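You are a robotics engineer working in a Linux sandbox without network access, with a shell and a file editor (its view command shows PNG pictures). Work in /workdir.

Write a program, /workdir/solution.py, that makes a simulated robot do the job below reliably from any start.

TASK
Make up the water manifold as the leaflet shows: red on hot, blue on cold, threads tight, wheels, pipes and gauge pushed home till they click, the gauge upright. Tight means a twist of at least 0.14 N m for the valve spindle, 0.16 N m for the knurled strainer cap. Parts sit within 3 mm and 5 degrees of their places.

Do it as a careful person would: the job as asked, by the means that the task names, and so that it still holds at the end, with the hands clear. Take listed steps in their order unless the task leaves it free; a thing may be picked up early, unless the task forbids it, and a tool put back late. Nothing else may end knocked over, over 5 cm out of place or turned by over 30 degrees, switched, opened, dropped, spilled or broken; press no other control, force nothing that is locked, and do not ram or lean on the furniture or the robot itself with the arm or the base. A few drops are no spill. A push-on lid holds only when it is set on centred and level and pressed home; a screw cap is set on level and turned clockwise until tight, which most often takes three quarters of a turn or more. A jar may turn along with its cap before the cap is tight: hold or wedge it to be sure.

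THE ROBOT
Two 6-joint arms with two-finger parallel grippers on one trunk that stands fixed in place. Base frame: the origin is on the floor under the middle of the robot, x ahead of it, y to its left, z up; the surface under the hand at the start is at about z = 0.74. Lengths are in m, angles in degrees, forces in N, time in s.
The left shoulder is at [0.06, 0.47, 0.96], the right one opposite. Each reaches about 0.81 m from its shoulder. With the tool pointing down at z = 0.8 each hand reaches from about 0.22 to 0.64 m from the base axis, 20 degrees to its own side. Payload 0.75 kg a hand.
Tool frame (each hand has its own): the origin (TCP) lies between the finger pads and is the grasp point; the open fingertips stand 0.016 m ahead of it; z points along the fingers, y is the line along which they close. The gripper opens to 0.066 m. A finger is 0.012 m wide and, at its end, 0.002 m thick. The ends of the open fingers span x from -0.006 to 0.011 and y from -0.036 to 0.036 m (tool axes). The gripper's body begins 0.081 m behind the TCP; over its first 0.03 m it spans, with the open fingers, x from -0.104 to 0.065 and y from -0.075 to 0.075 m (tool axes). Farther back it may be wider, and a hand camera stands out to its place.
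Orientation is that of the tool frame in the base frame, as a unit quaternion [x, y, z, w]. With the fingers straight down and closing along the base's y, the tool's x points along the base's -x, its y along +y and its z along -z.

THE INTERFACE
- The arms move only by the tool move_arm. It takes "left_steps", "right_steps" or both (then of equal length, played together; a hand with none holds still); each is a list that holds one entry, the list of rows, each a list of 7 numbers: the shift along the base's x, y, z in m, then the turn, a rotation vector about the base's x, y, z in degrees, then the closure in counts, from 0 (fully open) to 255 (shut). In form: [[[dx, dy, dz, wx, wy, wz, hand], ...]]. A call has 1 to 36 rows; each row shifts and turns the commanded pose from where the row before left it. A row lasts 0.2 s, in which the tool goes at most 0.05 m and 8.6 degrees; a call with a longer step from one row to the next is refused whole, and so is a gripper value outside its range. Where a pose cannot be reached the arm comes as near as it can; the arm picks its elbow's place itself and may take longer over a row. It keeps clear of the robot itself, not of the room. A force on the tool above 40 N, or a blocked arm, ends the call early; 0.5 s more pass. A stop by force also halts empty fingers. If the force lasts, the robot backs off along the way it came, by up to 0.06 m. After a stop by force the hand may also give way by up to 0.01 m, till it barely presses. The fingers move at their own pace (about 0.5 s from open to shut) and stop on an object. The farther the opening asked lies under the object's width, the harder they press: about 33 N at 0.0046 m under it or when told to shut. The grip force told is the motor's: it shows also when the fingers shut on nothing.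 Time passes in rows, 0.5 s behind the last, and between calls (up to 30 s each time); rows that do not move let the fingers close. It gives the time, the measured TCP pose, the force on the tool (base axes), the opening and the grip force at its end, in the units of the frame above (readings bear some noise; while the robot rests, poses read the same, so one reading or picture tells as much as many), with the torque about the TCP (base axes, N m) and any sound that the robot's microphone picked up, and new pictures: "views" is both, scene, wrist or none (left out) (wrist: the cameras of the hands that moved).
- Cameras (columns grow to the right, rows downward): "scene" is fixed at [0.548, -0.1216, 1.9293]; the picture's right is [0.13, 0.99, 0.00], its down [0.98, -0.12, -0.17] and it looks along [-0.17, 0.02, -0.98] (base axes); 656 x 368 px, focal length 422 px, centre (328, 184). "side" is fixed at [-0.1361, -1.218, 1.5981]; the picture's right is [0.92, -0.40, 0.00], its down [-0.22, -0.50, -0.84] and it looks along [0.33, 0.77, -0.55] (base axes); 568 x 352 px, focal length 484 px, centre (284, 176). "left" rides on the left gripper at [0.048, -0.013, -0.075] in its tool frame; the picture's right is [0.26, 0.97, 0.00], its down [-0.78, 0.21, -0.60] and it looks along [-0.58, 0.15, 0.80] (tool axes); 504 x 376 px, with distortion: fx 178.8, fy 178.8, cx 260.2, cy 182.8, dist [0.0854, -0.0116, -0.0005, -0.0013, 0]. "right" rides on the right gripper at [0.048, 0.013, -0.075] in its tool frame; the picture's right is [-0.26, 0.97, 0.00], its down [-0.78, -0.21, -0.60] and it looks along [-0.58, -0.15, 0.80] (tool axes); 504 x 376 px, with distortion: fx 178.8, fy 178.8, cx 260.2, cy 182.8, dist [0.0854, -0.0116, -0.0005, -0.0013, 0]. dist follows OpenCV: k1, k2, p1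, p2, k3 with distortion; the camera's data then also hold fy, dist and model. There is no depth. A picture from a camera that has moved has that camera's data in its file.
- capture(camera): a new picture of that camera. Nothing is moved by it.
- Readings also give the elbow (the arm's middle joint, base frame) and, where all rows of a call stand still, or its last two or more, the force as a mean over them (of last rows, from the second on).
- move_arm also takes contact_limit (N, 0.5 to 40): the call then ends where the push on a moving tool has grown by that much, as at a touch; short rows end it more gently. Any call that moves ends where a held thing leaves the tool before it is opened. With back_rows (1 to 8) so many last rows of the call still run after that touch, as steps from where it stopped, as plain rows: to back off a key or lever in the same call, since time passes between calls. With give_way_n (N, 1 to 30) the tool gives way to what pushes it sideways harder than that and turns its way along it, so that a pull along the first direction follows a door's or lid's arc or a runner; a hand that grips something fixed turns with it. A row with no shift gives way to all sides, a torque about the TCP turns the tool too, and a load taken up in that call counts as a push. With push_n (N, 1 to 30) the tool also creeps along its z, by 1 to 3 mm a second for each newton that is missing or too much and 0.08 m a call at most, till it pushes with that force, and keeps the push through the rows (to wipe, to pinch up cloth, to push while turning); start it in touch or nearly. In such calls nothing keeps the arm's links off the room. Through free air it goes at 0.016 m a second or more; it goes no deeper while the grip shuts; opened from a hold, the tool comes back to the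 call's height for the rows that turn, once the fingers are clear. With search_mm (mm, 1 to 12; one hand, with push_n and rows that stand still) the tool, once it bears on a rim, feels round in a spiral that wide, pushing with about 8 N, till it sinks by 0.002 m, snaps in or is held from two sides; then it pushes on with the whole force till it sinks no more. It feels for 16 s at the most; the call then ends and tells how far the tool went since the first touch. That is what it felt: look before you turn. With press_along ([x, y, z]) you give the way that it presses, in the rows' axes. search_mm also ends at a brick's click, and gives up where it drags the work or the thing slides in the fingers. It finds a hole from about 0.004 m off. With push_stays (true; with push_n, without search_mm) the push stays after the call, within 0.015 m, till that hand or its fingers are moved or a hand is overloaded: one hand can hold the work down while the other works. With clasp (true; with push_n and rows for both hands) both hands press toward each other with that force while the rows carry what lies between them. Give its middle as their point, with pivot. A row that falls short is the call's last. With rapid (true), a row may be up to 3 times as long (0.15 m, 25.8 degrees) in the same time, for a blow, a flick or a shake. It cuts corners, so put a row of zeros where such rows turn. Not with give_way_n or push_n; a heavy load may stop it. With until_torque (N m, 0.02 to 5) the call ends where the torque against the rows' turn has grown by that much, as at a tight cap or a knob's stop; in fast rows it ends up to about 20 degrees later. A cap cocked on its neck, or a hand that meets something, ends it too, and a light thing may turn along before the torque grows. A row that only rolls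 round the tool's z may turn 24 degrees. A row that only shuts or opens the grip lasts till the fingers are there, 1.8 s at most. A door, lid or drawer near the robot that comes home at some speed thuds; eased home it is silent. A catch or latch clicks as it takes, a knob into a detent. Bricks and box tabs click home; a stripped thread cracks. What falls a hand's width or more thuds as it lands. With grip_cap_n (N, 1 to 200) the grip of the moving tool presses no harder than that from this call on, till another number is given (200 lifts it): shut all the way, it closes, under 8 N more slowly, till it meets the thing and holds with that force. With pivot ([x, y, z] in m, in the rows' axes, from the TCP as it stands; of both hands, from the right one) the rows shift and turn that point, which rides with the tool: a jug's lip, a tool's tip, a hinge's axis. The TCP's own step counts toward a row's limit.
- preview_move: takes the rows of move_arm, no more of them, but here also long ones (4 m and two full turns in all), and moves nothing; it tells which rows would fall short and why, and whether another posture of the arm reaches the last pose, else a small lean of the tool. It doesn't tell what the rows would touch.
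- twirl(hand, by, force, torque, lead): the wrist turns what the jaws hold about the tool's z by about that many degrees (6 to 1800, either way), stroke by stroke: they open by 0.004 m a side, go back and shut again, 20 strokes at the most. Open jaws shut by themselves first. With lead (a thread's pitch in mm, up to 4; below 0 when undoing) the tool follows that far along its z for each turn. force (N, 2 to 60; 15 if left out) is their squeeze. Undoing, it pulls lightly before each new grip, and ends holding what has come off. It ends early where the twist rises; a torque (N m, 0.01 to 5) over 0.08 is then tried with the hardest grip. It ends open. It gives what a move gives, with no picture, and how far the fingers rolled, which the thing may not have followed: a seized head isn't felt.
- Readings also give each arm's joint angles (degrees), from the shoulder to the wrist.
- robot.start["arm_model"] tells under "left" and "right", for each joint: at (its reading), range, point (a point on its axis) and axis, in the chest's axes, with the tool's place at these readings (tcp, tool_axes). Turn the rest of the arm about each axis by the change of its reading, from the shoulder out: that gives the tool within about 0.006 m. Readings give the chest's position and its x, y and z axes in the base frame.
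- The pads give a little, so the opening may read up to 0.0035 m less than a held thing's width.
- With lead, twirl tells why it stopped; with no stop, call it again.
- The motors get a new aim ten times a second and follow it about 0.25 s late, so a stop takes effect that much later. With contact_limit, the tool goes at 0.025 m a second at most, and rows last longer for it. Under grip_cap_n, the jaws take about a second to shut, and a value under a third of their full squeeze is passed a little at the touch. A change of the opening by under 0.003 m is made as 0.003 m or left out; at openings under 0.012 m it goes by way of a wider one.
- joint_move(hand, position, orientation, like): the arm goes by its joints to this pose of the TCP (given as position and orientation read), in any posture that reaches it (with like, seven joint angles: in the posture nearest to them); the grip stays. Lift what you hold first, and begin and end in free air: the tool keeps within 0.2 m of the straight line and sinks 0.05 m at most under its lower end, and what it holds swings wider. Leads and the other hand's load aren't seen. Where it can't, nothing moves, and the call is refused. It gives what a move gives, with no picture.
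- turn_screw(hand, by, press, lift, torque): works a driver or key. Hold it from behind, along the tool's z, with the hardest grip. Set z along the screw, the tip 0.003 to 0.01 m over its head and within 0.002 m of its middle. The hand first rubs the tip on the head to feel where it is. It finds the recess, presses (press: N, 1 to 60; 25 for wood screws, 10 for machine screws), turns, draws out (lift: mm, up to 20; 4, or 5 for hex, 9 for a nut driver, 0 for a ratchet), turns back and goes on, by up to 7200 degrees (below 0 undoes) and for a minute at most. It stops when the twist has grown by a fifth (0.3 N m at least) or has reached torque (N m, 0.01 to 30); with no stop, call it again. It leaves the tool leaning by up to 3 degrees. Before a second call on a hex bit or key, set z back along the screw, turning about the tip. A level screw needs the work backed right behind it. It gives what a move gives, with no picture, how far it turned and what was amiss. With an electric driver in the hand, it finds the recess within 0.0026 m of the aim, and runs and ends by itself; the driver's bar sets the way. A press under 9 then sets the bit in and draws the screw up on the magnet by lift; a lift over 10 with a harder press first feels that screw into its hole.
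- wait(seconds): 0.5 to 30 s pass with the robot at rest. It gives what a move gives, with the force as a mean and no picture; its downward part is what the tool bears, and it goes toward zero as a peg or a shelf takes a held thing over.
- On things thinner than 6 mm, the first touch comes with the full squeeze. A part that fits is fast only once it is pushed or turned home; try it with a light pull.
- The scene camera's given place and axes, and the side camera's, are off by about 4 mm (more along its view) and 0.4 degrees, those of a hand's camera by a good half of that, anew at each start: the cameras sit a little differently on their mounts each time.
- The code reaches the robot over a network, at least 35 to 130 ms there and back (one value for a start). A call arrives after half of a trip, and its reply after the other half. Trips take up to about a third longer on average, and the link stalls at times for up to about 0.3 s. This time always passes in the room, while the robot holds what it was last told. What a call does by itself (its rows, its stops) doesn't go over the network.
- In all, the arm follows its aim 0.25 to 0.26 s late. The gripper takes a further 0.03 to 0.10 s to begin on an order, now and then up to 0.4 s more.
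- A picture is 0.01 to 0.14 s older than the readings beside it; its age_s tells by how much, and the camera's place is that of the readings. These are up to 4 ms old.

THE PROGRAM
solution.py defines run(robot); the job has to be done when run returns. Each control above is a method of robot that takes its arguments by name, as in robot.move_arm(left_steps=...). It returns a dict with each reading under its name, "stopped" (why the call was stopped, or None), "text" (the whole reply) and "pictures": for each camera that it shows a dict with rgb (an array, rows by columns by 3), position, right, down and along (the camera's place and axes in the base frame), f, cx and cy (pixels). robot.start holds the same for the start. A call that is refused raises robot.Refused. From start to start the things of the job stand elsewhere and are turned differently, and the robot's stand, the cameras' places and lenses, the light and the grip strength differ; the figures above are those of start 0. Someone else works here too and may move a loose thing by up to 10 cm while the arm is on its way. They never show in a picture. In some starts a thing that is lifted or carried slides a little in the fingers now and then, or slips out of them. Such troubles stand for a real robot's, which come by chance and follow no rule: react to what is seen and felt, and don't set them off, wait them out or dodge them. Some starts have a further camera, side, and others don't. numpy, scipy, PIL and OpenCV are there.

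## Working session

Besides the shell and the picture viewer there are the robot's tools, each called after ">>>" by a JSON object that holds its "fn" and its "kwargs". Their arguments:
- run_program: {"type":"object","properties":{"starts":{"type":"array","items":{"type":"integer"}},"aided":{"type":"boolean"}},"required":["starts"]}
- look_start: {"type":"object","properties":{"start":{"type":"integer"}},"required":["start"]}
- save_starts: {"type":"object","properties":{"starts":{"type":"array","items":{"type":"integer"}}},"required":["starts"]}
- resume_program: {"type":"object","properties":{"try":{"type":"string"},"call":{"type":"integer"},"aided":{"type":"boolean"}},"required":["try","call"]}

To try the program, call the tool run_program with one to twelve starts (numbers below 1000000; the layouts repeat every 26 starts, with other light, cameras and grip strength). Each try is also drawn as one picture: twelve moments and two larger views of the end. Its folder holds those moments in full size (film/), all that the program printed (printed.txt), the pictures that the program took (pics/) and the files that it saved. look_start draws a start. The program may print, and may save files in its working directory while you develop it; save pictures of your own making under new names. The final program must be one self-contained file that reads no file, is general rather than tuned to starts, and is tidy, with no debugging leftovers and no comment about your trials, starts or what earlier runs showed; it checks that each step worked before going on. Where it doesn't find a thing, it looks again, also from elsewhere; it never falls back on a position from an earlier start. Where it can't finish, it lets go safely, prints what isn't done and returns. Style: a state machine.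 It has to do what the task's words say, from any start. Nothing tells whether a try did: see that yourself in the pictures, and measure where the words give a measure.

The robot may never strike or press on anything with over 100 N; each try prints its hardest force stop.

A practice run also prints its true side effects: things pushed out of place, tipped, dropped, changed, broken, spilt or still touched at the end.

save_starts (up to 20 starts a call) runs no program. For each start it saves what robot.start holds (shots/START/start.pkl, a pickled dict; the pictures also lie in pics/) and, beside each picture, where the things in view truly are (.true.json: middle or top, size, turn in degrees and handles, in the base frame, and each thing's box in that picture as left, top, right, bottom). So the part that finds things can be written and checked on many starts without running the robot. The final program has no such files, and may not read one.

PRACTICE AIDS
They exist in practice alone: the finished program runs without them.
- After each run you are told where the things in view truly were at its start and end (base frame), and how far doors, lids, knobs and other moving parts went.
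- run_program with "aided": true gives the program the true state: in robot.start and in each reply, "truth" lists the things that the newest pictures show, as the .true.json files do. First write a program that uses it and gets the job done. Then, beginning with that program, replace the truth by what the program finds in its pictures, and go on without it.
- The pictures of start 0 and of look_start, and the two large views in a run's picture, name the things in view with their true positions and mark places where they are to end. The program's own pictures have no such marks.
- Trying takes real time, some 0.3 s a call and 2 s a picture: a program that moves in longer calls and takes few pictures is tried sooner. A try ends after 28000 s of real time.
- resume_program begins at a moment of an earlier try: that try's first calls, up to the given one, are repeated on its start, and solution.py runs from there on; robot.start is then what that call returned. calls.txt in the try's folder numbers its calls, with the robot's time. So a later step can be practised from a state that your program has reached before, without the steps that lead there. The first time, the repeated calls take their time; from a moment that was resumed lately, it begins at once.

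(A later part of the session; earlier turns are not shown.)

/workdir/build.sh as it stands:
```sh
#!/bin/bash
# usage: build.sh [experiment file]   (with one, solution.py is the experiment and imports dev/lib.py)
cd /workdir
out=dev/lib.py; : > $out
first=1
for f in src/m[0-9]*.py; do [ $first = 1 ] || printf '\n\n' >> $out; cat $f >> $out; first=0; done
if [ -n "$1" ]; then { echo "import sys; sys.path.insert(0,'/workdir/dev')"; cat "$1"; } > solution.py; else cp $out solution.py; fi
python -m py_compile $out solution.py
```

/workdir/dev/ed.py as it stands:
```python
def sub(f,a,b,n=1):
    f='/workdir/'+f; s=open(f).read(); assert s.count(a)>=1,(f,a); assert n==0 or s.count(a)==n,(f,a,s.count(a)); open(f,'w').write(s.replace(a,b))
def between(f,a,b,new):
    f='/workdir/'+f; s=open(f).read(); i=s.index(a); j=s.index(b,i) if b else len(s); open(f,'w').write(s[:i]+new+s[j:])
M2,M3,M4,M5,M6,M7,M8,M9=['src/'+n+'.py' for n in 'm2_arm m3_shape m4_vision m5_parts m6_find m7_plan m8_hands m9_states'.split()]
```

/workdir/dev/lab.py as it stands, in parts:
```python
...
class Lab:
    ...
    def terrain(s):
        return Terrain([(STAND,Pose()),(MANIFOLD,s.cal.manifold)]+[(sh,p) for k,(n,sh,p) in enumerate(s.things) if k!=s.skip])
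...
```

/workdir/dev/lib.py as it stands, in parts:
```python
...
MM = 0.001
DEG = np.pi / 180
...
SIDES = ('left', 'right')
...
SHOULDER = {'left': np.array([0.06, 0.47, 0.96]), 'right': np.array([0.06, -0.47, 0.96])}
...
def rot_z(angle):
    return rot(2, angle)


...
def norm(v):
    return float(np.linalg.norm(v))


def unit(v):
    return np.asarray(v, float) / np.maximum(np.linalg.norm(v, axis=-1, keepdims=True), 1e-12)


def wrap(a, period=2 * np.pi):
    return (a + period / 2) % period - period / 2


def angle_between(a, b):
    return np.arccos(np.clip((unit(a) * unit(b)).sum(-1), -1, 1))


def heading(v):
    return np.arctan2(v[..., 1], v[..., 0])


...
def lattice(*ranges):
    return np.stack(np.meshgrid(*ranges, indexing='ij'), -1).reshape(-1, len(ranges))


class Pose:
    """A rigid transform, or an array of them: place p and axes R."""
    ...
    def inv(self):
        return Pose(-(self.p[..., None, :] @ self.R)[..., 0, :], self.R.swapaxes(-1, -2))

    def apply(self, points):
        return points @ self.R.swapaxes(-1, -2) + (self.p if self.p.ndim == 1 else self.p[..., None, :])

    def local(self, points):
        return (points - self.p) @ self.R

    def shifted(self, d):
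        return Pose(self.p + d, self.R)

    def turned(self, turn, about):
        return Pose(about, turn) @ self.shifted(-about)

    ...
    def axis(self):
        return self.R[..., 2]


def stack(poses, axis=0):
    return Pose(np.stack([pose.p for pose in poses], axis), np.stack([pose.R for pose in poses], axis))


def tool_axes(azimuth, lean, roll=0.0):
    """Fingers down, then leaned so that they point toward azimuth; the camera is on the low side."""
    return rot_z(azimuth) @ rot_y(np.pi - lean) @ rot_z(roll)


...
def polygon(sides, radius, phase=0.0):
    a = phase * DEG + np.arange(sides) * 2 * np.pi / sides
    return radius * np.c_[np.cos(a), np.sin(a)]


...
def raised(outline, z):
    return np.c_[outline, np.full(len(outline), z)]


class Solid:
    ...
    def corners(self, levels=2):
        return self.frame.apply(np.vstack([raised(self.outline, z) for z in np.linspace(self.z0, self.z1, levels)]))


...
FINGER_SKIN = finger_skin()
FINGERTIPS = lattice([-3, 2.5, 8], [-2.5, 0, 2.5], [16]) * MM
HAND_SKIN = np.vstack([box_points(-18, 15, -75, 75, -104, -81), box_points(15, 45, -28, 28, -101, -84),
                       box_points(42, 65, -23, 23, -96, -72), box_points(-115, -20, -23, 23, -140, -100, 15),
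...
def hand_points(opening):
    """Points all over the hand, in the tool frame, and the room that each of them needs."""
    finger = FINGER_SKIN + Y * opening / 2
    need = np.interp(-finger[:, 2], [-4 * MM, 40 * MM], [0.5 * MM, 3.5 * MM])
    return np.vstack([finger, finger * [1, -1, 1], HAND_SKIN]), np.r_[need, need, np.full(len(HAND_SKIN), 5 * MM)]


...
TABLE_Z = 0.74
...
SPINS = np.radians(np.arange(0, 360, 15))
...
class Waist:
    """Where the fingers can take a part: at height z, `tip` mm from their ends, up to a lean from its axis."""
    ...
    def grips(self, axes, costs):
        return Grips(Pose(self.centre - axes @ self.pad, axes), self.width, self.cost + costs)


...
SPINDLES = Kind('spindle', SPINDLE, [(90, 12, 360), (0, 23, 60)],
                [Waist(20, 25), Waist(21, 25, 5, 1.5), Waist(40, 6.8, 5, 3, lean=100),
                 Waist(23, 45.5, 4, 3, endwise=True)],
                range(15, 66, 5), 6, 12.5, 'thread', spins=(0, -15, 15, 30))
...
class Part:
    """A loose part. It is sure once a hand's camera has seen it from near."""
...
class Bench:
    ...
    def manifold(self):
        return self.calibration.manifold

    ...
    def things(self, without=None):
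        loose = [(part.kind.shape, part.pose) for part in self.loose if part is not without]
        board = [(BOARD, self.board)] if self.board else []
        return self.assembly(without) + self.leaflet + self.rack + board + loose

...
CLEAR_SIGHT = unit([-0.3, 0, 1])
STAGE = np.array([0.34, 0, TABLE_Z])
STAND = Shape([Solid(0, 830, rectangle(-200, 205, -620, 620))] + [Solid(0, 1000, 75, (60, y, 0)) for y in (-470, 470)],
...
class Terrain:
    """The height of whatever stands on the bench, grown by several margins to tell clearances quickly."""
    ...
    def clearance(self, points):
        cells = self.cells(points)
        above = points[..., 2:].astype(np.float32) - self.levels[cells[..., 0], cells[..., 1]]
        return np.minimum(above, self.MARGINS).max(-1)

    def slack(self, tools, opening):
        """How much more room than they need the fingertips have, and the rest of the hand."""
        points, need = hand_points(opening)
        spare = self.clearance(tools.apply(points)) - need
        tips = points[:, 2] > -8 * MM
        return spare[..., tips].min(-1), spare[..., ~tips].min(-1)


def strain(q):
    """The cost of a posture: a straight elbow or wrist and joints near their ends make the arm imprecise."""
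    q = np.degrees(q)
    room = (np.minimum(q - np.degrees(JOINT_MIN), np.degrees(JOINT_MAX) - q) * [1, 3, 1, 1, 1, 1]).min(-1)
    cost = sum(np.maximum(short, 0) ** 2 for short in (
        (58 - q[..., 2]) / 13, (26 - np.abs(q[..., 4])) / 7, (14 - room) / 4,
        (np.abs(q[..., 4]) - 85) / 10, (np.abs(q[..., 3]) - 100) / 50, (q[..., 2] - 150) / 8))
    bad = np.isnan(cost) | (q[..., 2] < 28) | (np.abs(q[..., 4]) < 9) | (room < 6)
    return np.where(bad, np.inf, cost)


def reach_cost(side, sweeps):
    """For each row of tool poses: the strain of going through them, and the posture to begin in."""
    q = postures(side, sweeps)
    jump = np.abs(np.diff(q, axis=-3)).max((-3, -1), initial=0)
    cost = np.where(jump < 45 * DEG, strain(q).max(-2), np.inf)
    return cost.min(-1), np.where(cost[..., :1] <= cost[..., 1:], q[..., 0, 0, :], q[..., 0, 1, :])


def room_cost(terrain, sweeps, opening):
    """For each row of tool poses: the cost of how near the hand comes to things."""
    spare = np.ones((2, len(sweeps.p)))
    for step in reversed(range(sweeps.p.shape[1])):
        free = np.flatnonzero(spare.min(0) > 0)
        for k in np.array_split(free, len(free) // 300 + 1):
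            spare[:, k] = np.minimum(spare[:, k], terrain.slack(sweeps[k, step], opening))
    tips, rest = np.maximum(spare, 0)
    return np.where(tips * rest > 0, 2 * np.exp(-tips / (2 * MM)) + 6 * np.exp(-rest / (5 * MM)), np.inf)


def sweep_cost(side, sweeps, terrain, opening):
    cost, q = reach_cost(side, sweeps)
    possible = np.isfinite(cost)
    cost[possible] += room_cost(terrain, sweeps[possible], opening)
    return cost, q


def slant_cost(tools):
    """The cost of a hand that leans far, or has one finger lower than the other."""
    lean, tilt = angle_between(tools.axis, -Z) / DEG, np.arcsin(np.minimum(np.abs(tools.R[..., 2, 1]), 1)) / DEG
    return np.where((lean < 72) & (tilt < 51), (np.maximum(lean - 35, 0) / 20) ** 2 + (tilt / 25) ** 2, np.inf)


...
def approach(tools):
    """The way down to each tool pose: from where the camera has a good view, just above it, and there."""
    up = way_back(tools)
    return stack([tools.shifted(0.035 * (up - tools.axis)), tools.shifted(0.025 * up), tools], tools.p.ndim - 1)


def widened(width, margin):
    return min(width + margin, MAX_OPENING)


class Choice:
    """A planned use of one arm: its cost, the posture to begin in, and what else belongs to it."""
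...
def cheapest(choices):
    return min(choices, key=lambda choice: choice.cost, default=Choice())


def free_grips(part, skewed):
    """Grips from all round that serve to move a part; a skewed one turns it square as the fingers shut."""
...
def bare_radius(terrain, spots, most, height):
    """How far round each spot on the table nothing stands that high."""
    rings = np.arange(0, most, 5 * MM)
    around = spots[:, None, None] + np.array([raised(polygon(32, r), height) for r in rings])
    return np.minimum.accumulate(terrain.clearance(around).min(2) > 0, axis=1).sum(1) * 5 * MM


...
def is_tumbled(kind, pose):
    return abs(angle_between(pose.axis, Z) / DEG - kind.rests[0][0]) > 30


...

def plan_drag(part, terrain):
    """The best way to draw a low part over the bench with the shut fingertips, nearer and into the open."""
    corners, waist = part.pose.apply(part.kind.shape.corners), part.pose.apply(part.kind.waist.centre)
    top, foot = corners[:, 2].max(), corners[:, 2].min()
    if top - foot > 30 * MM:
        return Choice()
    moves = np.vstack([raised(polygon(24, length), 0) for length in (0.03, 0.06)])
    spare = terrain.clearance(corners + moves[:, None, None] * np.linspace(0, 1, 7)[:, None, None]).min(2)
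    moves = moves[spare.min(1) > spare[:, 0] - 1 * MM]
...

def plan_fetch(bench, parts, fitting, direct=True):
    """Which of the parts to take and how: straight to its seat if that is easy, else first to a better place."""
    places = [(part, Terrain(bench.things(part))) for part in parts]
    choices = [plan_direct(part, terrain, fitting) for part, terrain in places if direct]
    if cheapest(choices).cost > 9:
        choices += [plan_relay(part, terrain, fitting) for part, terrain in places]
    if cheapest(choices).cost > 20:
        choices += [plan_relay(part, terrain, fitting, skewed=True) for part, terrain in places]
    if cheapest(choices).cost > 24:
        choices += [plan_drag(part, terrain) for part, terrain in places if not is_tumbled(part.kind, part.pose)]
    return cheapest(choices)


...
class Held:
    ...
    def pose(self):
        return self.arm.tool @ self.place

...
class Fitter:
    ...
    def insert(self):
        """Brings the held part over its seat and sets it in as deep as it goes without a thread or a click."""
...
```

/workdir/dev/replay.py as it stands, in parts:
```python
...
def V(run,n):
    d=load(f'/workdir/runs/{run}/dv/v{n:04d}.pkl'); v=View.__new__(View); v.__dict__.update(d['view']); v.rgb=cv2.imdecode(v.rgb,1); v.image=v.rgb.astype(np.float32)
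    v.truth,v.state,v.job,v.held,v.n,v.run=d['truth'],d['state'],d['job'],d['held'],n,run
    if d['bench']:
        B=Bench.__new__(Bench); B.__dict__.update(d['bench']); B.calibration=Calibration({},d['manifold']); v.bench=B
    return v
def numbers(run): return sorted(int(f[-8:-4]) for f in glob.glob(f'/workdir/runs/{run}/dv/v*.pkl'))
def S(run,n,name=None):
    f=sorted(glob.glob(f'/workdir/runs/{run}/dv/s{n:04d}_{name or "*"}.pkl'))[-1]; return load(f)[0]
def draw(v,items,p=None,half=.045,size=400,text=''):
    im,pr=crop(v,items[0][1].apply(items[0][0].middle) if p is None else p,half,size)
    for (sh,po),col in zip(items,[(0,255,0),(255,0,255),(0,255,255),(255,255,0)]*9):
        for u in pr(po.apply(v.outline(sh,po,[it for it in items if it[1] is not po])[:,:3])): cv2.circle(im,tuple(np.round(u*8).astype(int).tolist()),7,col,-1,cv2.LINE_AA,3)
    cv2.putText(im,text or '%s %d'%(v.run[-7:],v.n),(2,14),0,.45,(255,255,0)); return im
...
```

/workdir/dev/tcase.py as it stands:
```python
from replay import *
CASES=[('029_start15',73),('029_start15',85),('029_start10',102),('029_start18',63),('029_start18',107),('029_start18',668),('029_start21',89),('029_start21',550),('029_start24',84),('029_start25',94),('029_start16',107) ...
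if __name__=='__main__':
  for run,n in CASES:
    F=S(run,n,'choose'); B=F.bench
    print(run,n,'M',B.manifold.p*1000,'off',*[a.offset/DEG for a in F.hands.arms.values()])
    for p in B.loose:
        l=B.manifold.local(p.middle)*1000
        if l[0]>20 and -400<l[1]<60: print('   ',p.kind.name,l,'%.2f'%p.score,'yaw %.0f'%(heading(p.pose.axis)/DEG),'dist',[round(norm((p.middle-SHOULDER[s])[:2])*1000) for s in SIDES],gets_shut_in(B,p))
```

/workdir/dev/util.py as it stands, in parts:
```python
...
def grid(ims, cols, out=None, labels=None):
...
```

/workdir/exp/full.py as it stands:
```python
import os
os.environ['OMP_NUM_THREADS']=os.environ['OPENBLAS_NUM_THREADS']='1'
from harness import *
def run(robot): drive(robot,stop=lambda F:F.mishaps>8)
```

```bash
cd /workdir/dev; export OMP_NUM_THREADS=1; cat > tcase2.py <<'EOF'
from tcase import *
def best(B,p,waists):
    T=Terrain(B.things(p))
    az,lean,roll=np.radians(lattice(range(-120,121,5),range(0,66,3),range(0,360,6))).T
    W=tool_axes(az,lean); W=W@rot_z(heading(W[:,2])+roll); axes=p.pose.R.T@W
    for w in waists:
        skew=np.abs(np.degrees(angle_between(axes[...,1],Z))%180-90); skew=90-skew if w.endwise else skew
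        out=[]
        for lo,hi in((0,6),(6,21),(21,30),(30,40)):
            k=(skew>=lo)&(skew<hi)&(angle_between(axes[...,2],-Z)<=w.lean)
            if not k.any(): continue
            tools=p.pose@w.grips(axes[k],0).grasps; b=(-99,)
            for side in SIDES:
                c,_=reach_cost(side,tools[:,None]); kk=np.flatnonzero(np.isfinite(c+slant_cost(tools)))
                for part in np.array_split(kk,len(kk)//300+1):
                    if not len(part): continue
                    t,r=T.slack(tools[part],widened(w.width,.012)); m=np.minimum(t*2,r); j=m.argmax()
                    if m[j]>b[0]: b=(m[j],'%s t%.1f r%.1f c%.1f L%.0f'%(side[0],t[j]*1000,r[j]*1000,c[part[j]],angle_between(tools[part[j]].axis,-Z)/DEG))
            out.append('%d:%s'%(hi,b[-1]))
        print('     w%.0f z%.0f'%(w.width*1000,w.centre[2]*1000),*out,sep=' | ',flush=True)
for run,n in CASES:
    if (run,n) in [('029_start18',63)]: continue
    F=S(run,n,'choose'); B=F.bench
    for p in B.loose:
        l=B.manifold.local(p.middle)*1000
        if l[0]>20 and -400<l[1]<0:
            print(run,n,p.kind.name,l,'yaw %.0f'%(heading(p.pose.axis)/DEG)); best(B,p,p.kind.waists+([Waist(6,17.8,4)] if p.kind is SPINDLES else []))
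EOF
time python tcase2.py
```

```text
029_start15 73 red wheel [100.9  -73.76  11.31] yaw 177
     w36 z13 | 6:l t3.5 r-14.2 c3.4 L54 | 21:l t-5.4 r-16.0 c2.6 L42 | 30:l t-8.0 r-14.5 c2.4 L42 | 40:l t-9.9 r-11.5 c3.1 L42
     w36 z16 | 6:l t7.8 r-6.2 c1.9 L51 | 21:l t-0.1 r-8.2 c4.3 L39 | 30:l t-2.5 r-3.5 c4.1 L39 | 40:l t-4.3 r-3.0 c5.2 L39
029_start15 85 red wheel [102.09 -83.61  11.71] yaw 104
     w36 z13 | 6:l t1.7 r-33.4 c4.4 L54 | 21:l t-5.4 r-29.2 c4.6 L45 | 30:l t-8.1 r-22.2 c4.3 L45 | 40:l t-9.2 r-19.1 c4.9 L45
     w36 z16 | 6:l t6.1 r-20.3 c4.6 L48 | 21:l t-0.8 r-15.1 c1.9 L45 | 30:l t-3.9 r-10.1 c5.2 L42 | 40:l t-4.8 r-10.7 c5.3 L42
029_start10 102 spindle [  35.47 -206.75   14.32] yaw 89
     w25 z20 | 6:r t-69.1 r-51.0 c3.3 L12 | 21:r t-52.4 r-87.0 c0.2 L60 | 30:r t-45.5 r-53.9 c1.1 L60 | 40:r t-10.8 r-33.4 c0.8 L48
     w25 z21 | 6:r t-67.4 r-49.4 c2.2 L15 | 21:r t-50.9 r-85.5 c0.0 L60 | 30:r t-44.0 r-63.7 c0.6 L60 | 40:r t-8.8 r-31.4 c0.5 L48
     w7 z40 | 6:r t-23.8 r-48.1 c3.1 L15 | 21:r t-26.0 r-48.2 c2.9 L15 | 30:r t-30.7 r-41.4 c2.6 L15 | 40:r t-31.0 r-33.9 c3.8 L15
     w46 z23 | 6:r t-1.2 r-13.1 c4.2 L12 | 21:r t-2.7 r-8.4 c4.0 L18 | 30:r t-6.2 r-13.6 c4.4 L24 | 40:r t-8.7 r-17.4 c6.0 L30
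     w18 z6 | 6:r t-32.8 r-36.8 c5.8 L30 | 21:r t-30.9 r-50.4 c3.9 L42 | 30:r t-25.2 r-48.9 c3.5 L42 | 40:r t-5.1 r-30.3 c4.1 L45
029_start18 107 spindle [  66.33 -268.76   11.92] yaw -66
     w25 z20 | 6:r t-5.2 r-35.5 c4.2 L27 | 21:r t-3.9 r-24.9 c5.5 L30 | 30:r t-2.7 r-21.3 c4.1 L33 | 40:r t-2.3 r-19.8 c4.1 L30
     w25 z21 | 6:r t-2.6 r-32.9 c2.5 L27 | 21:r t-1.3 r-22.3 c3.4 L30 | 30:r t-0.6 r-20.5 c2.6 L30 | 40:r t-0.5 r-18.9 c2.3 L33
     w7 z40 | 6:r t1.9 r-20.4 c5.4 L24 | 21:r t1.6 r-3.5 c3.9 L24 | 30:r t1.4 r-3.0 c2.8 L24 | 40:r t1.7 r-3.0 c2.7 L24
     w46 z23 | 6:r t4.2 r-7.6 c3.5 L24 | 21:r t1.7 r-2.4 c3.0 L24 | 30:r t-2.4 r-3.0 c5.7 L24 | 40:r t-7.0 r-8.0 c2.1 L30
     w18 z6 | 6:r t-0.7 r-32.4 c3.3 L30 | 21:r t-0.5 r-22.4 c4.4 L36 | 30:r t-1.2 r-23.9 c4.0 L36 | 40:r t-0.8 r-27.0 c2.3 L33
029_start18 668 spindle [  76.89 -328.72   12.14] yaw -50
     w25 z20 | 6:r t-4.5 r-3.5 c5.4 L24 | 21:r t-2.5 r-3.5 c3.8 L18 | 30:r t-1.6 r-3.5 c4.1 L18 | 40:r t-0.7 r-1.5 c5.0 L18
     w25 z21 | 6:r t-1.8 r-1.5 c4.1 L24 | 21:r t-0.6 r4.5 c6.6 L21 | 30:r t0.3 r3.0 c5.8 L18 | 40:r t1.3 r3.0 c2.6 L18
     w7 z40 | 6:r t2.5 r9.0 c5.3 L21 | 21:r t2.7 r9.0 c5.1 L21 | 30:r t2.4 r6.4 c4.6 L21 | 40:r t2.1 r9.0 c5.6 L39
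     w46 z23 | 6:r t6.1 r-3.3 c3.5 L18 | 21:r t0.6 r3.0 c7.4 L21 | 30:r t1.5 r3.6 c4.5 L18 | 40:r t5.1 r3.0 c4.7 L18
     w18 z6 | 6:r t-2.1 r-3.5 c2.6 L36 | 21:r t-0.2 r-1.5 c4.7 L27 | 30:r t-0.1 r0.5 c4.6 L27 | 40:r t0.6 r3.0 c3.6 L24
029_start21 89 spindle [ 41.57 -63.96  14.4 ] yaw -71
     w25 z20 | 6:l t-6.5 r-17.9 c2.9 L51 | 21:l t-4.1 r-6.6 c1.6 L33 | 30:l t-4.3 r-3.2 c1.6 L33 | 40:l t-5.3 r-12.2 c3.3 L24
     w25 z21 | 6:l t-1.8 r-9.6 c4.2 L39 | 21:l t-1.6 r-2.7 c1.6 L33 | 30:l t-1.7 r-2.2 c1.5 L33 | 40:l t-2.7 r-5.0 c4.9 L33
     w7 z40 | 6:l t5.2 r-22.7 c7.4 L9 | 21:l t4.5 r-8.2 c3.6 L9 | 30:l t4.5 r-3.5 c6.2 L9 | 40:l t4.3 r-6.6 c6.6 L9
     w46 z23 | 6:l t0.8 r-5.5 c6.4 L3 | 21:l t5.0 r-1.5 c8.0 L3 | 30:l t0.6 r2.6 c7.3 L12 | 40:l t0.7 r0.5 c7.1 L12
     w18 z6 | 6:l t-4.8 r-24.8 c3.5 L48 | 21:l t-1.2 r-4.6 c5.2 L27 | 30:l t-1.2 r-3.5 c2.1 L27 | 40:l t-0.7 r0.3 c5.0 L27
029_start21 89 spindle [  40.12 -221.63   12.14] yaw -7
     w25 z20 | 6:r t-5.9 r-35.2 c6.9 L21 | 21:r t-12.0 r-22.5 c1.7 L42 | 30:r t-12.4 r-35.6 c0.9 L45 | 40:r t-16.1 r-37.5 c0.8 L45
     w25 z21 | 6:r t-3.1 r-32.4 c5.5 L21 | 21:r t-9.1 r-15.5 c1.4 L39 | 30:r t-8.9 r-11.7 c1.4 L39 | 40:r t-14.2 r-17.6 c2.5 L39
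     w7 z40 | 6:r t0.3 r-2.7 c3.9 L39 | 21:r t1.1 r0.5 c5.6 L30 | 30:r t1.2 r0.5 c7.0 L30 | 40:r t1.4 r-1.2 c6.9 L30
     w46 z23 | 6:r t-70.4 r-110.6 c3.1 L63 | 21:r t-65.0 r-119.6 c2.8 L63 | 30:r t-55.3 r-51.9 c6.2 L27 | 40:r t-55.0 r-58.3 c4.0 L36
     w18 z6 | 6:l t-40.8 r-40.7 c4.9 L27 | 21:l t-39.6 r-44.3 c3.6 L30 | 30:l t-51.4 r-56.7 c1.1 L36 | 40:r t-54.7 r-41.2 c4.6 L27
029_start21 550 spindle [53.77 -6.28 11.41] yaw -66
     w25 z20 | 6:l t-1.4 r-2.7 c0.9 L15 | 21:l t-0.5 r-1.5 c1.8 L12 | 30:l t-0.4 r0.5 c1.9 L15 | 40:l t1.1 r0.5 c1.6 L6
     w25 z21 | 6:l t1.2 r0.5 c1.6 L15 | 21:l t0.6 r1.5 c4.2 L21 | 30:l t1.1 r1.3 c3.9 L21 | 40:l t2.1 r4.5 c3.0 L30
     w7 z40 | 6:l t3.5 r4.5 c6.3 L12 | 21:l t3.1 r10.5 c6.9 L12 | 30:l t2.7 r10.5 c7.2 L9 | 40:l t3.8 r9.0 c7.8 L12
     w46 z23 | 6:l t0.9 r0.5 c1.3 L6 | 21:l t3.7 r5.3 c1.8 L0 | 30:l t3.7 r9.0 c1.8 L0 | 40:l t2.5 r10.5 c2.1 L9
     w18 z6 | 6:l t0.5 r1.3 c1.3 L24 | 21:l t1.1 r1.3 c1.1 L21 | 30:l t1.2 r1.8 c2.1 L30 | 40:l t2.2 r4.8 c5.7 L33
029_start24 84 red wheel [  64.81 -159.76   11.11] yaw 138
     w36 z13 | 6:r t1.3 r-37.7 c1.3 L39 | 21:r t-5.4 r-14.5 c3.8 L42 | 30:r t-7.2 r-14.5 c1.3 L45 | 40:r t-9.2 r-9.0 c3.6 L39
     w36 z16 | 6:r t3.0 r-29.8 c2.9 L36 | 21:r t-0.1 r-8.2 c5.2 L39 | 30:r t-2.0 r-6.0 c1.5 L42 | 40:r t-4.3 r-4.2 c6.2 L39
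029_start25 94 spindle [  72.42 -282.55   12.31] yaw 28
     w25 z20 | 6:r t-1.9 r-14.3 c5.2 L27 | 21:r t1.0 r-4.6 c4.5 L24 | 30:r t-3.3 r-5.0 c4.2 L24 | 40:r t-5.5 r-6.4 c3.8 L27
     w25 z21 | 6:r t-0.0 r-10.8 c4.5 L27 | 21:r t3.7 r-3.0 c6.0 L24 | 30:r t-1.0 r-3.0 c5.1 L24 | 40:r t-2.8 r-5.0 c3.1 L27
     w7 z40 | 6:-99 | 21:-99 | 30:-99 | 40:-99
     w46 z23 | 6:-99 | 21:-99 | 30:r t-5.1 r-29.1 c3.8 L27 | 40:r t-2.3 r-25.8 c6.1 L30
     w18 z6 | 6:r t0.3 r-1.6 c3.7 L27 | 21:r t1.0 r-1.5 c4.6 L24 | 30:r t-1.2 r-3.5 c3.4 L30 | 40:r t5.5 r-8.7 c5.4 L24
029_start16 107 red wheel [  69.91 -123.83   10.97] yaw 130
     w36 z13 | 6:l t1.0 r-14.5 c5.5 L33 | 21:l t-2.7 r-3.5 c2.1 L27 | 30:l t-5.7 r0.5 c3.7 L27 | 40:l t-8.6 r-15.5 c5.5 L33
     w36 z16 | 6:l t4.7 r-7.7 c3.9 L30 | 21:l t2.5 r0.5 c5.7 L27 | 30:l t-0.6 r0.5 c4.0 L27 | 40:l t-3.6 r-1.0 c6.1 L33
real	0m58.687s
user	0m54.197s
sys	0m3.763s
```

```bash
cd /workdir/dev; export OMP_NUM_THREADS=1; python - <<'EOF'
from replay import *
run='029_start16'
sel=[n for n in numbers(run) if 824<=n<=850]
ims=[]
for n in sel:
    v=V(run,n); t=[t for t in v.truth if 'mesh' in t['name']]
    print(n,v.state,[(x['centre'],x['tilt'],x['yaw']) for x in t])
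    if t and len(ims)<4 and v.tool: ims.append(draw(v,[],np.array(t[0]['centre']),.07,300))
run='029_start0'
last=None
for n in numbers(run):
    v=V(run,n); t=[t for t in v.truth if 'gauge' in t['name']]
    if t and t[0]['tilt']>20 and not v.held and v.tool:
        k=(t[0]['centre'],t[0]['tilt'],t[0]['yaw'],t[0]['size'])
        if k!=last: print(n,v.state,k); last=k
        if len(ims)<8 and norm(np.array(t[0]['centre'])-v.pose.p)<.22: ims.append(draw(v,[],np.array(t[0]['centre']),.07,300))
grid(ims,4)
EOF
python lg.py 029_start0 | tail -22 | cut -c1-260; grep -n "parts" ../runs/029_start16/log.txt | awk '$3>=836 && $3<=860' | cut -c1-200
```

```text
827 close_in [([0.333, -0.404, 0.787], 0, -86.0)]
829 pick [([0.333, -0.404, 0.787], 0, -86.0)]
838 survey [([0.335, -0.404, 0.787], 0, -91.0)]
840 scout [([0.335, -0.404, 0.787], 0, -91.0)]
842 scout [([0.335, -0.404, 0.787], 0, -91.0)]
846 scout [([0.335, -0.404, 0.787], 0, -91.0)]
850 close_in [([0.335, -0.404, 0.787], 0, -91.0)]
1245 scout ([0.419, -0.204, 0.758], 53, 62.0, [0.05, 0.05, 0.046])
1336 close_in ([0.347, -0.009, 0.757], 54, -106.0, [0.05, 0.05, 0.046])
 [785 choose] spindle 4 right 4.4 insert [-132. -137. 12.] w25 skew0 lean40 [785 close_in] [789 pick] h.86 [795 insert] h.71 h.75 h.74[-1.1 2.1 4. ] sink7.0(F11/21) h.71[-0.1 -0.3 -6.6] [811 let_go] [814 screw] right 0.6 (0, 180)----- T(24.9/0.34/1.7) T(24.9/0
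 [884 choose] red wheel 2 left 1.2 insert [ 91. 204. 11.] w36 skew0 lean35 [884 close_in] [889 pick] h.81 [897 insert] h.87 h.81 h.80[0.5 1.5 3.7] sink10.8(F2/3) h.78[-0.2 0.7 -10.7] [910 push] snap sink12.6(F14/17) [914 let_go] [917 inspect] seated 0.91 [ -0.
 [920 choose] red wheel 1 left 0.9 insert [-116. 13. 11.] w36 skew0 lean20 [920 close_in] [925 pick] h.85 [931 insert] h.85 h.85 h.82[-0.3 -0.4 5.2] sink10.9(F2/2) h.78[0.1 -0. -11.3] [944 push] snap sink14.7(F20/21) [950 let_go] [953 inspect] seated 0.89 [ -0
 [956 choose] blue wheel 3 right 0.7 insert [-191. -32. 11.] w36 skew0 lean20 [956 close_in] [961 pick] h.87 [967 insert] h.87 h.86 h.86[1. -0. 7.2] sink10.2(F2/1) h.83[-1. -1.4 -10.1] [978 push] snap sink12.0(F14/19) [982 let_go] [985 inspect] seated 0.89 [ -
 [989 choose] blue wheel 4 right 0.8 insert [-91. -56. 11.] w36 skew0 lean20 [989 close_in] [993 pick] h.82 [999 insert] h.83 h.83 h.80[-0.2 -0.8 3.9] sink11.0(F2/5) h.81[0.1 -0.4 -11.1] [1012 push] snap sink12.4(F11/20) [1015 let_go] [1018 inspect] seated 0.8
 [1022 choose] strainer none >>choose: no strainer can be taken
 [1022 survey].........................
 [1093 choose] strainer right 0.4 insert [-178. -559. 46.] w22 skew0 lean16 [1093 close_in] [1098 pick] h.79 [1104 insert] h.73 h.68 h.73[-0.7 -0.2 2.5] sink33.5(F2/5) h.90[-0.6 0.4 -33.7] [1120 let_go] [1123 inspect] seated 0.82 [ 0. -0. -39.1] OK
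 [1127 choose] strainer cap right 0.5 insert [ -78. -541. 33.] w38 skew0 lean14 [1127 close_in] [1131 pick] h.88 [1137 insert] h.87 h.86 h.87[-1. -0.8 3.7] sink11.6(F2/4) h.87[-0.2 0.2 -9.5] [1149 let_go] [1152 screw] right 0.1 (0, 180)------ T(39.6/0.31/0.7) 
 [1224 choose] dial 68.0/68 gauge right 1.1 insert [-235. -137. 22.] w49 skew0 lean15 [1226 close_in] [1229 pick] h.68 [1235 insert] !1236 joint_move stopped (right hand): the held thing left the tool; the commanded pose is now the measured one stopped (right 
 [1236 recover]
 [1239 survey]....................
 [1295 choose] gauge right 8.5 insert [ -77. -281. 24.] w49 skew0 lean47 [1295 close_in] >>close_in: the gauge is not where it was
 [1299 survey]...
 [1306 choose] gauge right 46.1 lay [ -88. -258. 22.] w49 skew-0 lean0 [1306 close_in] >>close_in: the gauge is not where it was
 [1308 choose] gauge right 6.9 lay [ -95. -256. 24.] w49 skew-0 lean30 [1308 close_in] >>close_in: the gauge is not where it was
 [1311 choose] gauge right 46.1 lay [ -90. -267. 22.] w49 skew0 lean0 [1311 close_in] [1315 pick] h.47 [1323 lay] h.49
 [1333 choose] gauge left 45.6 lay [-172. -57. 22.] w49 skew0 lean0 [1333 close_in] [1337 pick] h.70 [1343 lay] >>lay: there is no place to lay the gauge
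 [1343 recover] [1344 insert] [1344 lay] >>lay: there is no place to lay the gauge
 [1344 recover] [1345 lay] >>lay: there is no place to lay the gauge
 [1345 recover] [1346 insert] [1346 lay] >>lay: there is no place to lay the gauge
 [1346 recover] >>undone ['gauge', 'red pipe 2', 'red pipe 1', 'blue pipe 3', 'blue pipe 4'] calls 1346 real 2481 cpu 344
428:  parts 838 ca0.70? pi0.67 pi0.65 pi0.64 pi0.63 ga0.63F st0.61? ga0.54? st0.50? ga0.42? ga0.31? ga0.31?
430:  parts 840
432:  parts 842
434:  parts 846 st*0.46? st0.36? ga0.26?
439:  parts 850 st*0.46? ga*0.45? ga0.38? st0.33? ga0.31?
444:  parts 854 ga0.47? st0.43? ga0.38? st0.34? ga0.31? ga0.30? ga0.29? ga0.27?
447:  parts 856 ca0.70F pi0.67 pi0.65 pi0.64 pi0.64 ga0.63F st0.61? st0.57? ga0.54? ga0.42? ga0.39? ga0.38? ga0.31? ga0.31?
449:  parts 858 pi0.60
```

View /workdir/v/a.png

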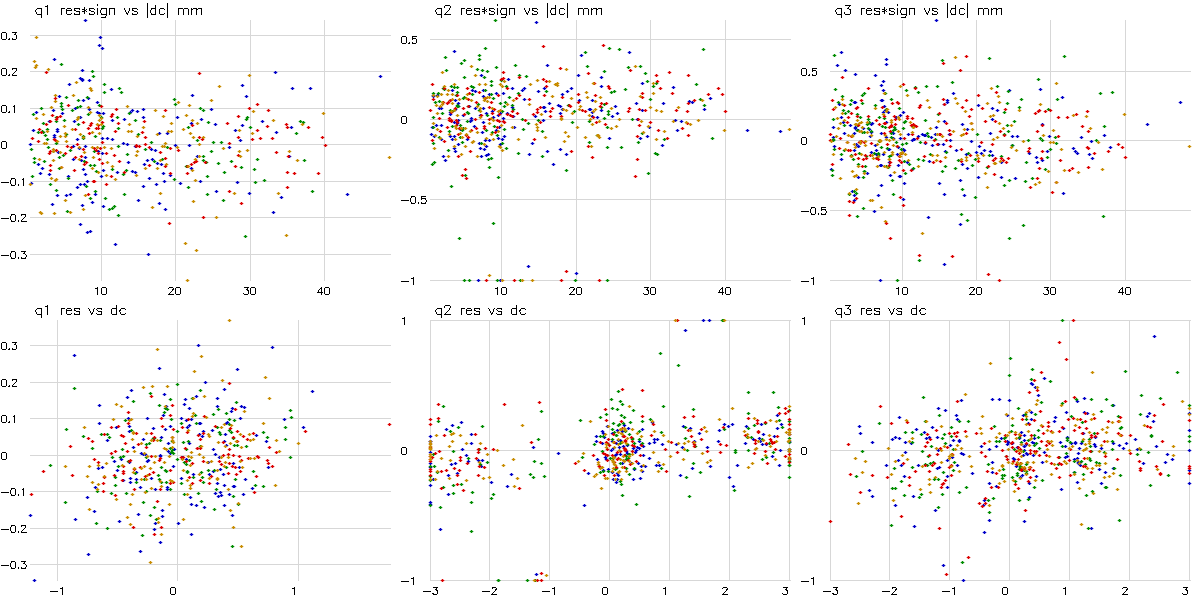

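```bash
cd /workdir/dev; export OMP_NUM_THREADS=1; sed -n 30,45p recs.py; python - <<'EOF'
from replay import *
run='029_start16'
ims=[]
for n in (829,838,840,842):
    v=V(run,n); t=[t for t in v.truth if 'mesh' in t['name']]
    print(n,[(p.kind.name,p.middle*1000,round(p.score,2)) for p in v.bench.loose if p.kind in(STRAINERS,CAPS)], v.bench.board.p*1000,v.pose.p*1000)
    ims.append(draw(v,[(BOARD,v.bench.board)],np.array(t[0]['centre']),.12,300))
run='029_start0'
for n in numbers(run):
    if n<1240: continue
    v=V(run,n); t=[t for t in v.truth if 'gauge' in t['name']]
    if t and t[0]['tilt']>20 and not v.held and v.tool:
        if len(ims)<8 and norm(np.array(t[0]['centre'])-v.pose.p)<.22: ims.append(draw(v,[],np.array(t[0]['centre']),.05,300))
cv2.imwrite('/workdir/v/a.png',np.vstack([np.hstack(ims[:4]),np.hstack(ims[4:8])])[...,::-1])
EOF
```

```text
    im=cv2.warpAffine((255*(v.rgb/255.)**gamma).astype(np.uint8),A,(size,size),flags=cv2.INTER_CUBIC|cv2.WARP_INVERSE_MAP)
    return im,(lambda P:(v.project(P)-(c-h))*size/(2*h))
829 [('cap', array([ 442.39, -350.14,  773.58]), 0.85), ('strainer', array([ 337.54, -400.11,  787.51]), 0.48)] [ 389.03 -356.08  740.  ] [ 396.59 -428.81  904.59]
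838 [('cap', array([ 442.39, -350.14,  773.58]), 0.85)] [ 389.03 -356.08  740.  ] [ 137.74  196.8  1907.95]
840 [('cap', array([ 442.39, -350.14,  773.58]), 0.85), ('strainer', array([263.66, 619.57, 751.57]), 0.61), ('strainer', array([ 768.47, -606.96,  751.44]), 0.5)] [ 389.03 -356.08  740.  ] [314.62 560.72 883.6 ]
842 [('cap', array([ 442.39, -350.14,  773.58]), 0.85), ('strainer', array([263.66, 619.57, 751.57]), 0.61), ('strainer', array([ 768.47, -606.96,  751.44]), 0.5)] [ 389.03 -356.08  740.  ] [318.04 524.23 889.8 ]
```

View /workdir/v/a.png

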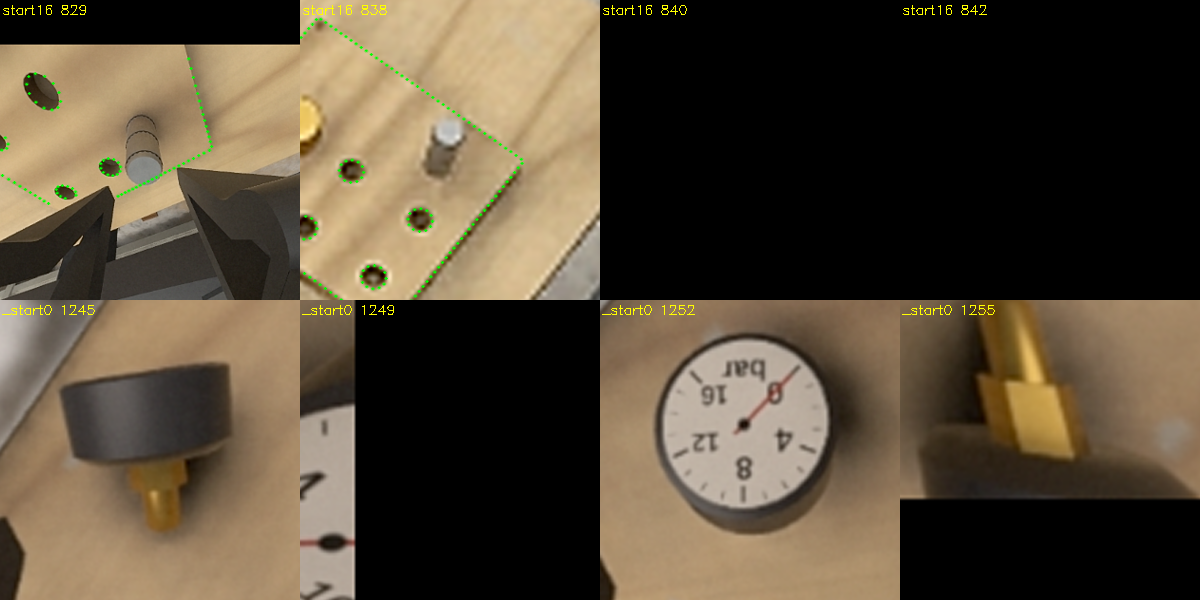

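```bash
cd /workdir; cp -r src /tmp/src_v2; export OMP_NUM_THREADS=1; python - <<'EOF'
import sys; sys.path.insert(0,'dev')
from ed import *
# quicker and more lenient room check
between(M7,'    def slack(self, tools, opening):','def strain(q):','''    def slack(self, tools, opening, every=1):
        """How much more room than they need the fingertips have, and the rest of the hand."""
        points, need = (a[::every] for a in hand_points(opening))
        spare = self.clearance(tools.apply(points)) - need
        tips = points[:, 2] > -8 * MM
        return spare[..., tips].min(-1), spare[..., ~tips].min(-1)


''')
between(M7,'def room_cost(','def sweep_cost(','''def room_cost(terrain, sweeps, opening):
    """For each row of tool poses: the cost of how near the hand comes to things."""
    spare = np.ones((2, len(sweeps.p)))
    for every, step in lattice([11, 1], np.arange(sweeps.p.shape[1])[::-1]):
        free = np.flatnonzero((spare > LEAST_SLACK[:, None]).all(0))
        for k in np.array_split(free, len(free) // (300 * every) + 1):
            spare[:, k] = np.minimum(spare[:, k], terrain.slack(sweeps[k, step], opening, every))
    tips, rest = np.maximum(spare, LEAST_SLACK[:, None])
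    cost = 2 * np.exp(-tips / (2 * MM)) + 6 * np.exp(-rest / (5 * MM)) + 12 * (rest < 0)
    return np.where((spare > LEAST_SLACK[:, None]).all(0), cost, np.inf)


''')
sub(M7,"STAGE = np.array","LEAST_SLACK = np.array([0, -2]) * MM\nSTAGE = np.array")
between(M7,'def plan_drag(','def plan_fetch(','''def ease(part, terrain):
    """How much room the hand has to spare in its best grip on the part; below zero where none fits."""
    best = -40 * MM
    for grips in free_grips(part, False):
        tools = part.pose @ grips.grasps
        for side in SIDES:
            k = np.isfinite(reach_cost(side, tools[:, None])[0] + slant_cost(tools))
            if k.any():
                tips, rest = terrain.slack(tools[k], widened(grips.width, 12 * MM), 3)
                best = max(best, np.minimum(4 * tips, rest).max() - grips.costs.min() * MM)
    return best


def shoves(part, terrain):
    """Ways to shove a part along: their merit, the point touched, the move and where the part should end."""
    skin = part.pose.apply(np.vstack([solid.corners(4) for solid in part.kind.shape.solids]))
    middle, lying = part.middle, abs(part.pose.axis[2]) < 0.7
    footprint = raised(polygon(12, part.kind.waist.width / 2), skin[:, 2].min() - middle[2])
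    grounded = terrain.clearance(middle + footprint).min()
    for angle, aside, length in lattice(SPINS, np.array([0, -6, 6, -12, 12][:1 + 4 * lying]) * MM, [0.022, 0.045]):
        way, across = rot_z(angle).T[:2]
        band = skin[np.abs((skin - middle) @ across - aside) < 7.5 * MM]
        if not len(band):
            continue
        lever = way * ((middle - band) @ way).max() - across * aside
        slant = wrap(heading(lever) - angle)
        turn = 2 * np.arctan(np.tan(slant / 2) * np.exp(length * norm(lever) / (lever @ lever + 0.012 ** 2))) - slant
        end = Part(part.kind, part.pose.turned(rot_z(turn), middle - lever).shifted(way * length), 1.0, False)
        track = np.linspace(middle, end.middle, 5)[:, None] + footprint
        if abs(turn) < 60 * DEG and terrain.clearance(track).min() > grounded - 1 * MM:
            spot = np.r_[end.middle[:2], TABLE_Z]
            open_ = bare_radius(terrain, spot[None], 0.07, 10 * MM)[0] - min(norm(spot - at) for at in SHOULDER.values())
            yield min(ease(end, terrain), 10 * MM) + 0.25 * open_, middle - lever, way * length, end


def plan_shove(part, terrain, crowded):
    """The best way to shove a low part with the shut fingertips to where it can be gripped.

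    terrain is the bench without the part, crowded the bench with it.
    """
    heights = part.pose.apply(part.kind.shape.corners)[:, 2]
    foot, top = heights.min(), heights.max()
    if top - foot > 30 * MM:
        return Choice()
    axes = tool_axes(*np.radians(lattice(range(-120, 121, 10), range(0, 61, 4), range(0, 360, 15))).T)
    points = hand_points(0.0)[0]
    tips = points[points[:, 2] > -8 * MM] @ axes.swapaxes(1, 2)
    low = tips[..., 2].min(1)
    touching = (tips[..., 2] < low[:, None] + 12 * MM)[..., None]
    centres = (tips * touching).sum(1) / touching.sum(1) * [1, 1, 0]
    options = sorted(shoves(part, terrain), key=lambda option: -option[0])
    best = Choice()
    for merit, touch, move, end in options:
        cost = 20 + (options[0][0] - merit) / (1.5 * MM)
        if cost + 6 > best.cost:
            break
        way = unit(move)
        front = np.where(touching[..., 0], (tips - centres[:, None]) @ way, 0).max(1)
        at = Pose(np.r_[touch[:2], foot + 7 * MM] - centres - low[:, None] * Z - front[:, None] * way, axes)
        down = approach(at.shifted(-way * 7 * MM))
        along = stack([at.shifted(move + Z * 0.025), at.shifted(move), at.shifted(move / 2)], 1)
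        for side in SIDES:
            costs, q = reach_cost(side, stack([down[:, 0], down[:, 2], along[:, 1], along[:, 0]], 1))
            costs += slant_cost(at)
            for ground, sweeps in ((crowded, down), (terrain, along)):
                k = np.isfinite(costs)
                costs[k] += room_cost(ground, sweeps[k], 0.0) / 2
            k = costs.argmin()
            best = cheapest([best, Choice(cost + costs[k] / 2, side, q[k], part=part, grasp=part.pose.inv() @ down[k, 2],
                                          opening=0.0, move=move + way * 7 * MM, end=end, purpose='shove')])
    best.cost -= cost - 20 if best else 0
    return best


''')
sub(M7,"""        choices += [plan_drag(part, terrain) for part, terrain in places if not is_tumbled(part.kind, part.pose)]""",
"""        choices += [plan_shove(part, terrain, Terrain(bench.things())) for part, terrain in places]""")
sub(M3,"FINGERTIPS = lattice([-3, 2.5, 8], [-2.5, 0, 2.5], [16]) * MM\n","")
sub(M5,"""[Waist(20, 25), Waist(21, 25, 5, 1.5), Waist(40, 6.8, 5, 3, lean=100),
                 Waist(23, 45.5, 4, 3, endwise=True)],""","""[Waist(20, 25), Waist(21, 25, 5, 1.5), Waist(40, 6.8, 5, 3, lean=100), Waist(5, 17.8, 4, 4),
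                 Waist(23, 45.5, 4, 3, endwise=True)],""")
EOF
./build.sh exp/full.py; cd dev; cat > tcase3.py <<'EOF'
from tcase import *
import sys
for run,n in [CASES[int(i)] for i in sys.argv[1:]]:
    F=S(run,n,'choose'); B=F.bench
    for p in list(B.loose):
        l=B.manifold.local(p.middle)*1000
        if l[0]>20 and -400<l[1]<0:
            print(run,n,p.kind.name,l,'yaw %.0f'%(heading(p.pose.axis)/DEG))
            for it in range(3):
                t0=time.time(); T=Terrain(B.things(p)); e=ease(p,T); c=plan_shove(p,T,Terrain(B.things()))
                if not c: print('    none %.0fs'%(time.time()-t0)); break
                t=p.pose@c.grasp; p.pose=c.end.pose
                print('    %.0fs'%(time.time()-t0),c.side,'cost %.1f'%c.cost,'move',c.move*1000,'lean %.0f'%(angle_between(t.axis,-Z)/DEG),'slack',np.array(T.slack(t,0))*1000,'->',B.manifold.local(p.middle)*1000,'yaw %.0f'%(heading(p.pose.axis)/DEG),'ease %.1f -> %.1f'%(e*1000,ease(p,T)*1000),flush=True)
                if ease(p,T)>6*MM: break
EOF
(timeout 550 python tcase3.py 1 2 4 > /tmp/o1 2>&1 &) ; timeout 550 python tcase3.py 6 8 9 10; sleep 5; cat /tmp/o1
```

```text
029_start21 89 spindle [ 41.57 -63.96  14.4 ] yaw -71
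    5s left cost 22.1 move [13.46 50.23  0.  ] lean 28 slack [3.89 0.5 ] -> [ 35.68 -29.88  14.4 ] yaw -17 ease -8.1 -> 7.5
029_start21 89 spindle [  40.12 -221.63   12.14] yaw -7
    none 19s
029_start24 84 red wheel [  64.81 -159.76   11.11] yaw 138
    none 4s
029_start25 94 spindle [  72.42 -282.55   12.31] yaw 28
    none 19s
029_start16 107 red wheel [  69.91 -123.83   10.97] yaw 130
    3s left cost 23.5 move [  7.51 -28.01   0.  ] lean 28 slack [6.68 0.5 ] -> [  75.32 -145.15   10.95] yaw 130 ease -17.2 -> -22.3
    none 4s
029_start15 85 red wheel [102.09 -83.61  11.71] yaw 104
    none 5s
029_start10 102 spindle [  35.47 -206.75   14.32] yaw 89
    18s right cost 27.8 move [-14.5   25.11   0.  ] lean 28 slack [3.8 3. ] -> [  30.93 -186.7    14.32] yaw 75 ease -25.3 -> -40.0
    none 14s
029_start18 107 spindle [  66.33 -268.76   11.92] yaw -66
    none 17s
```

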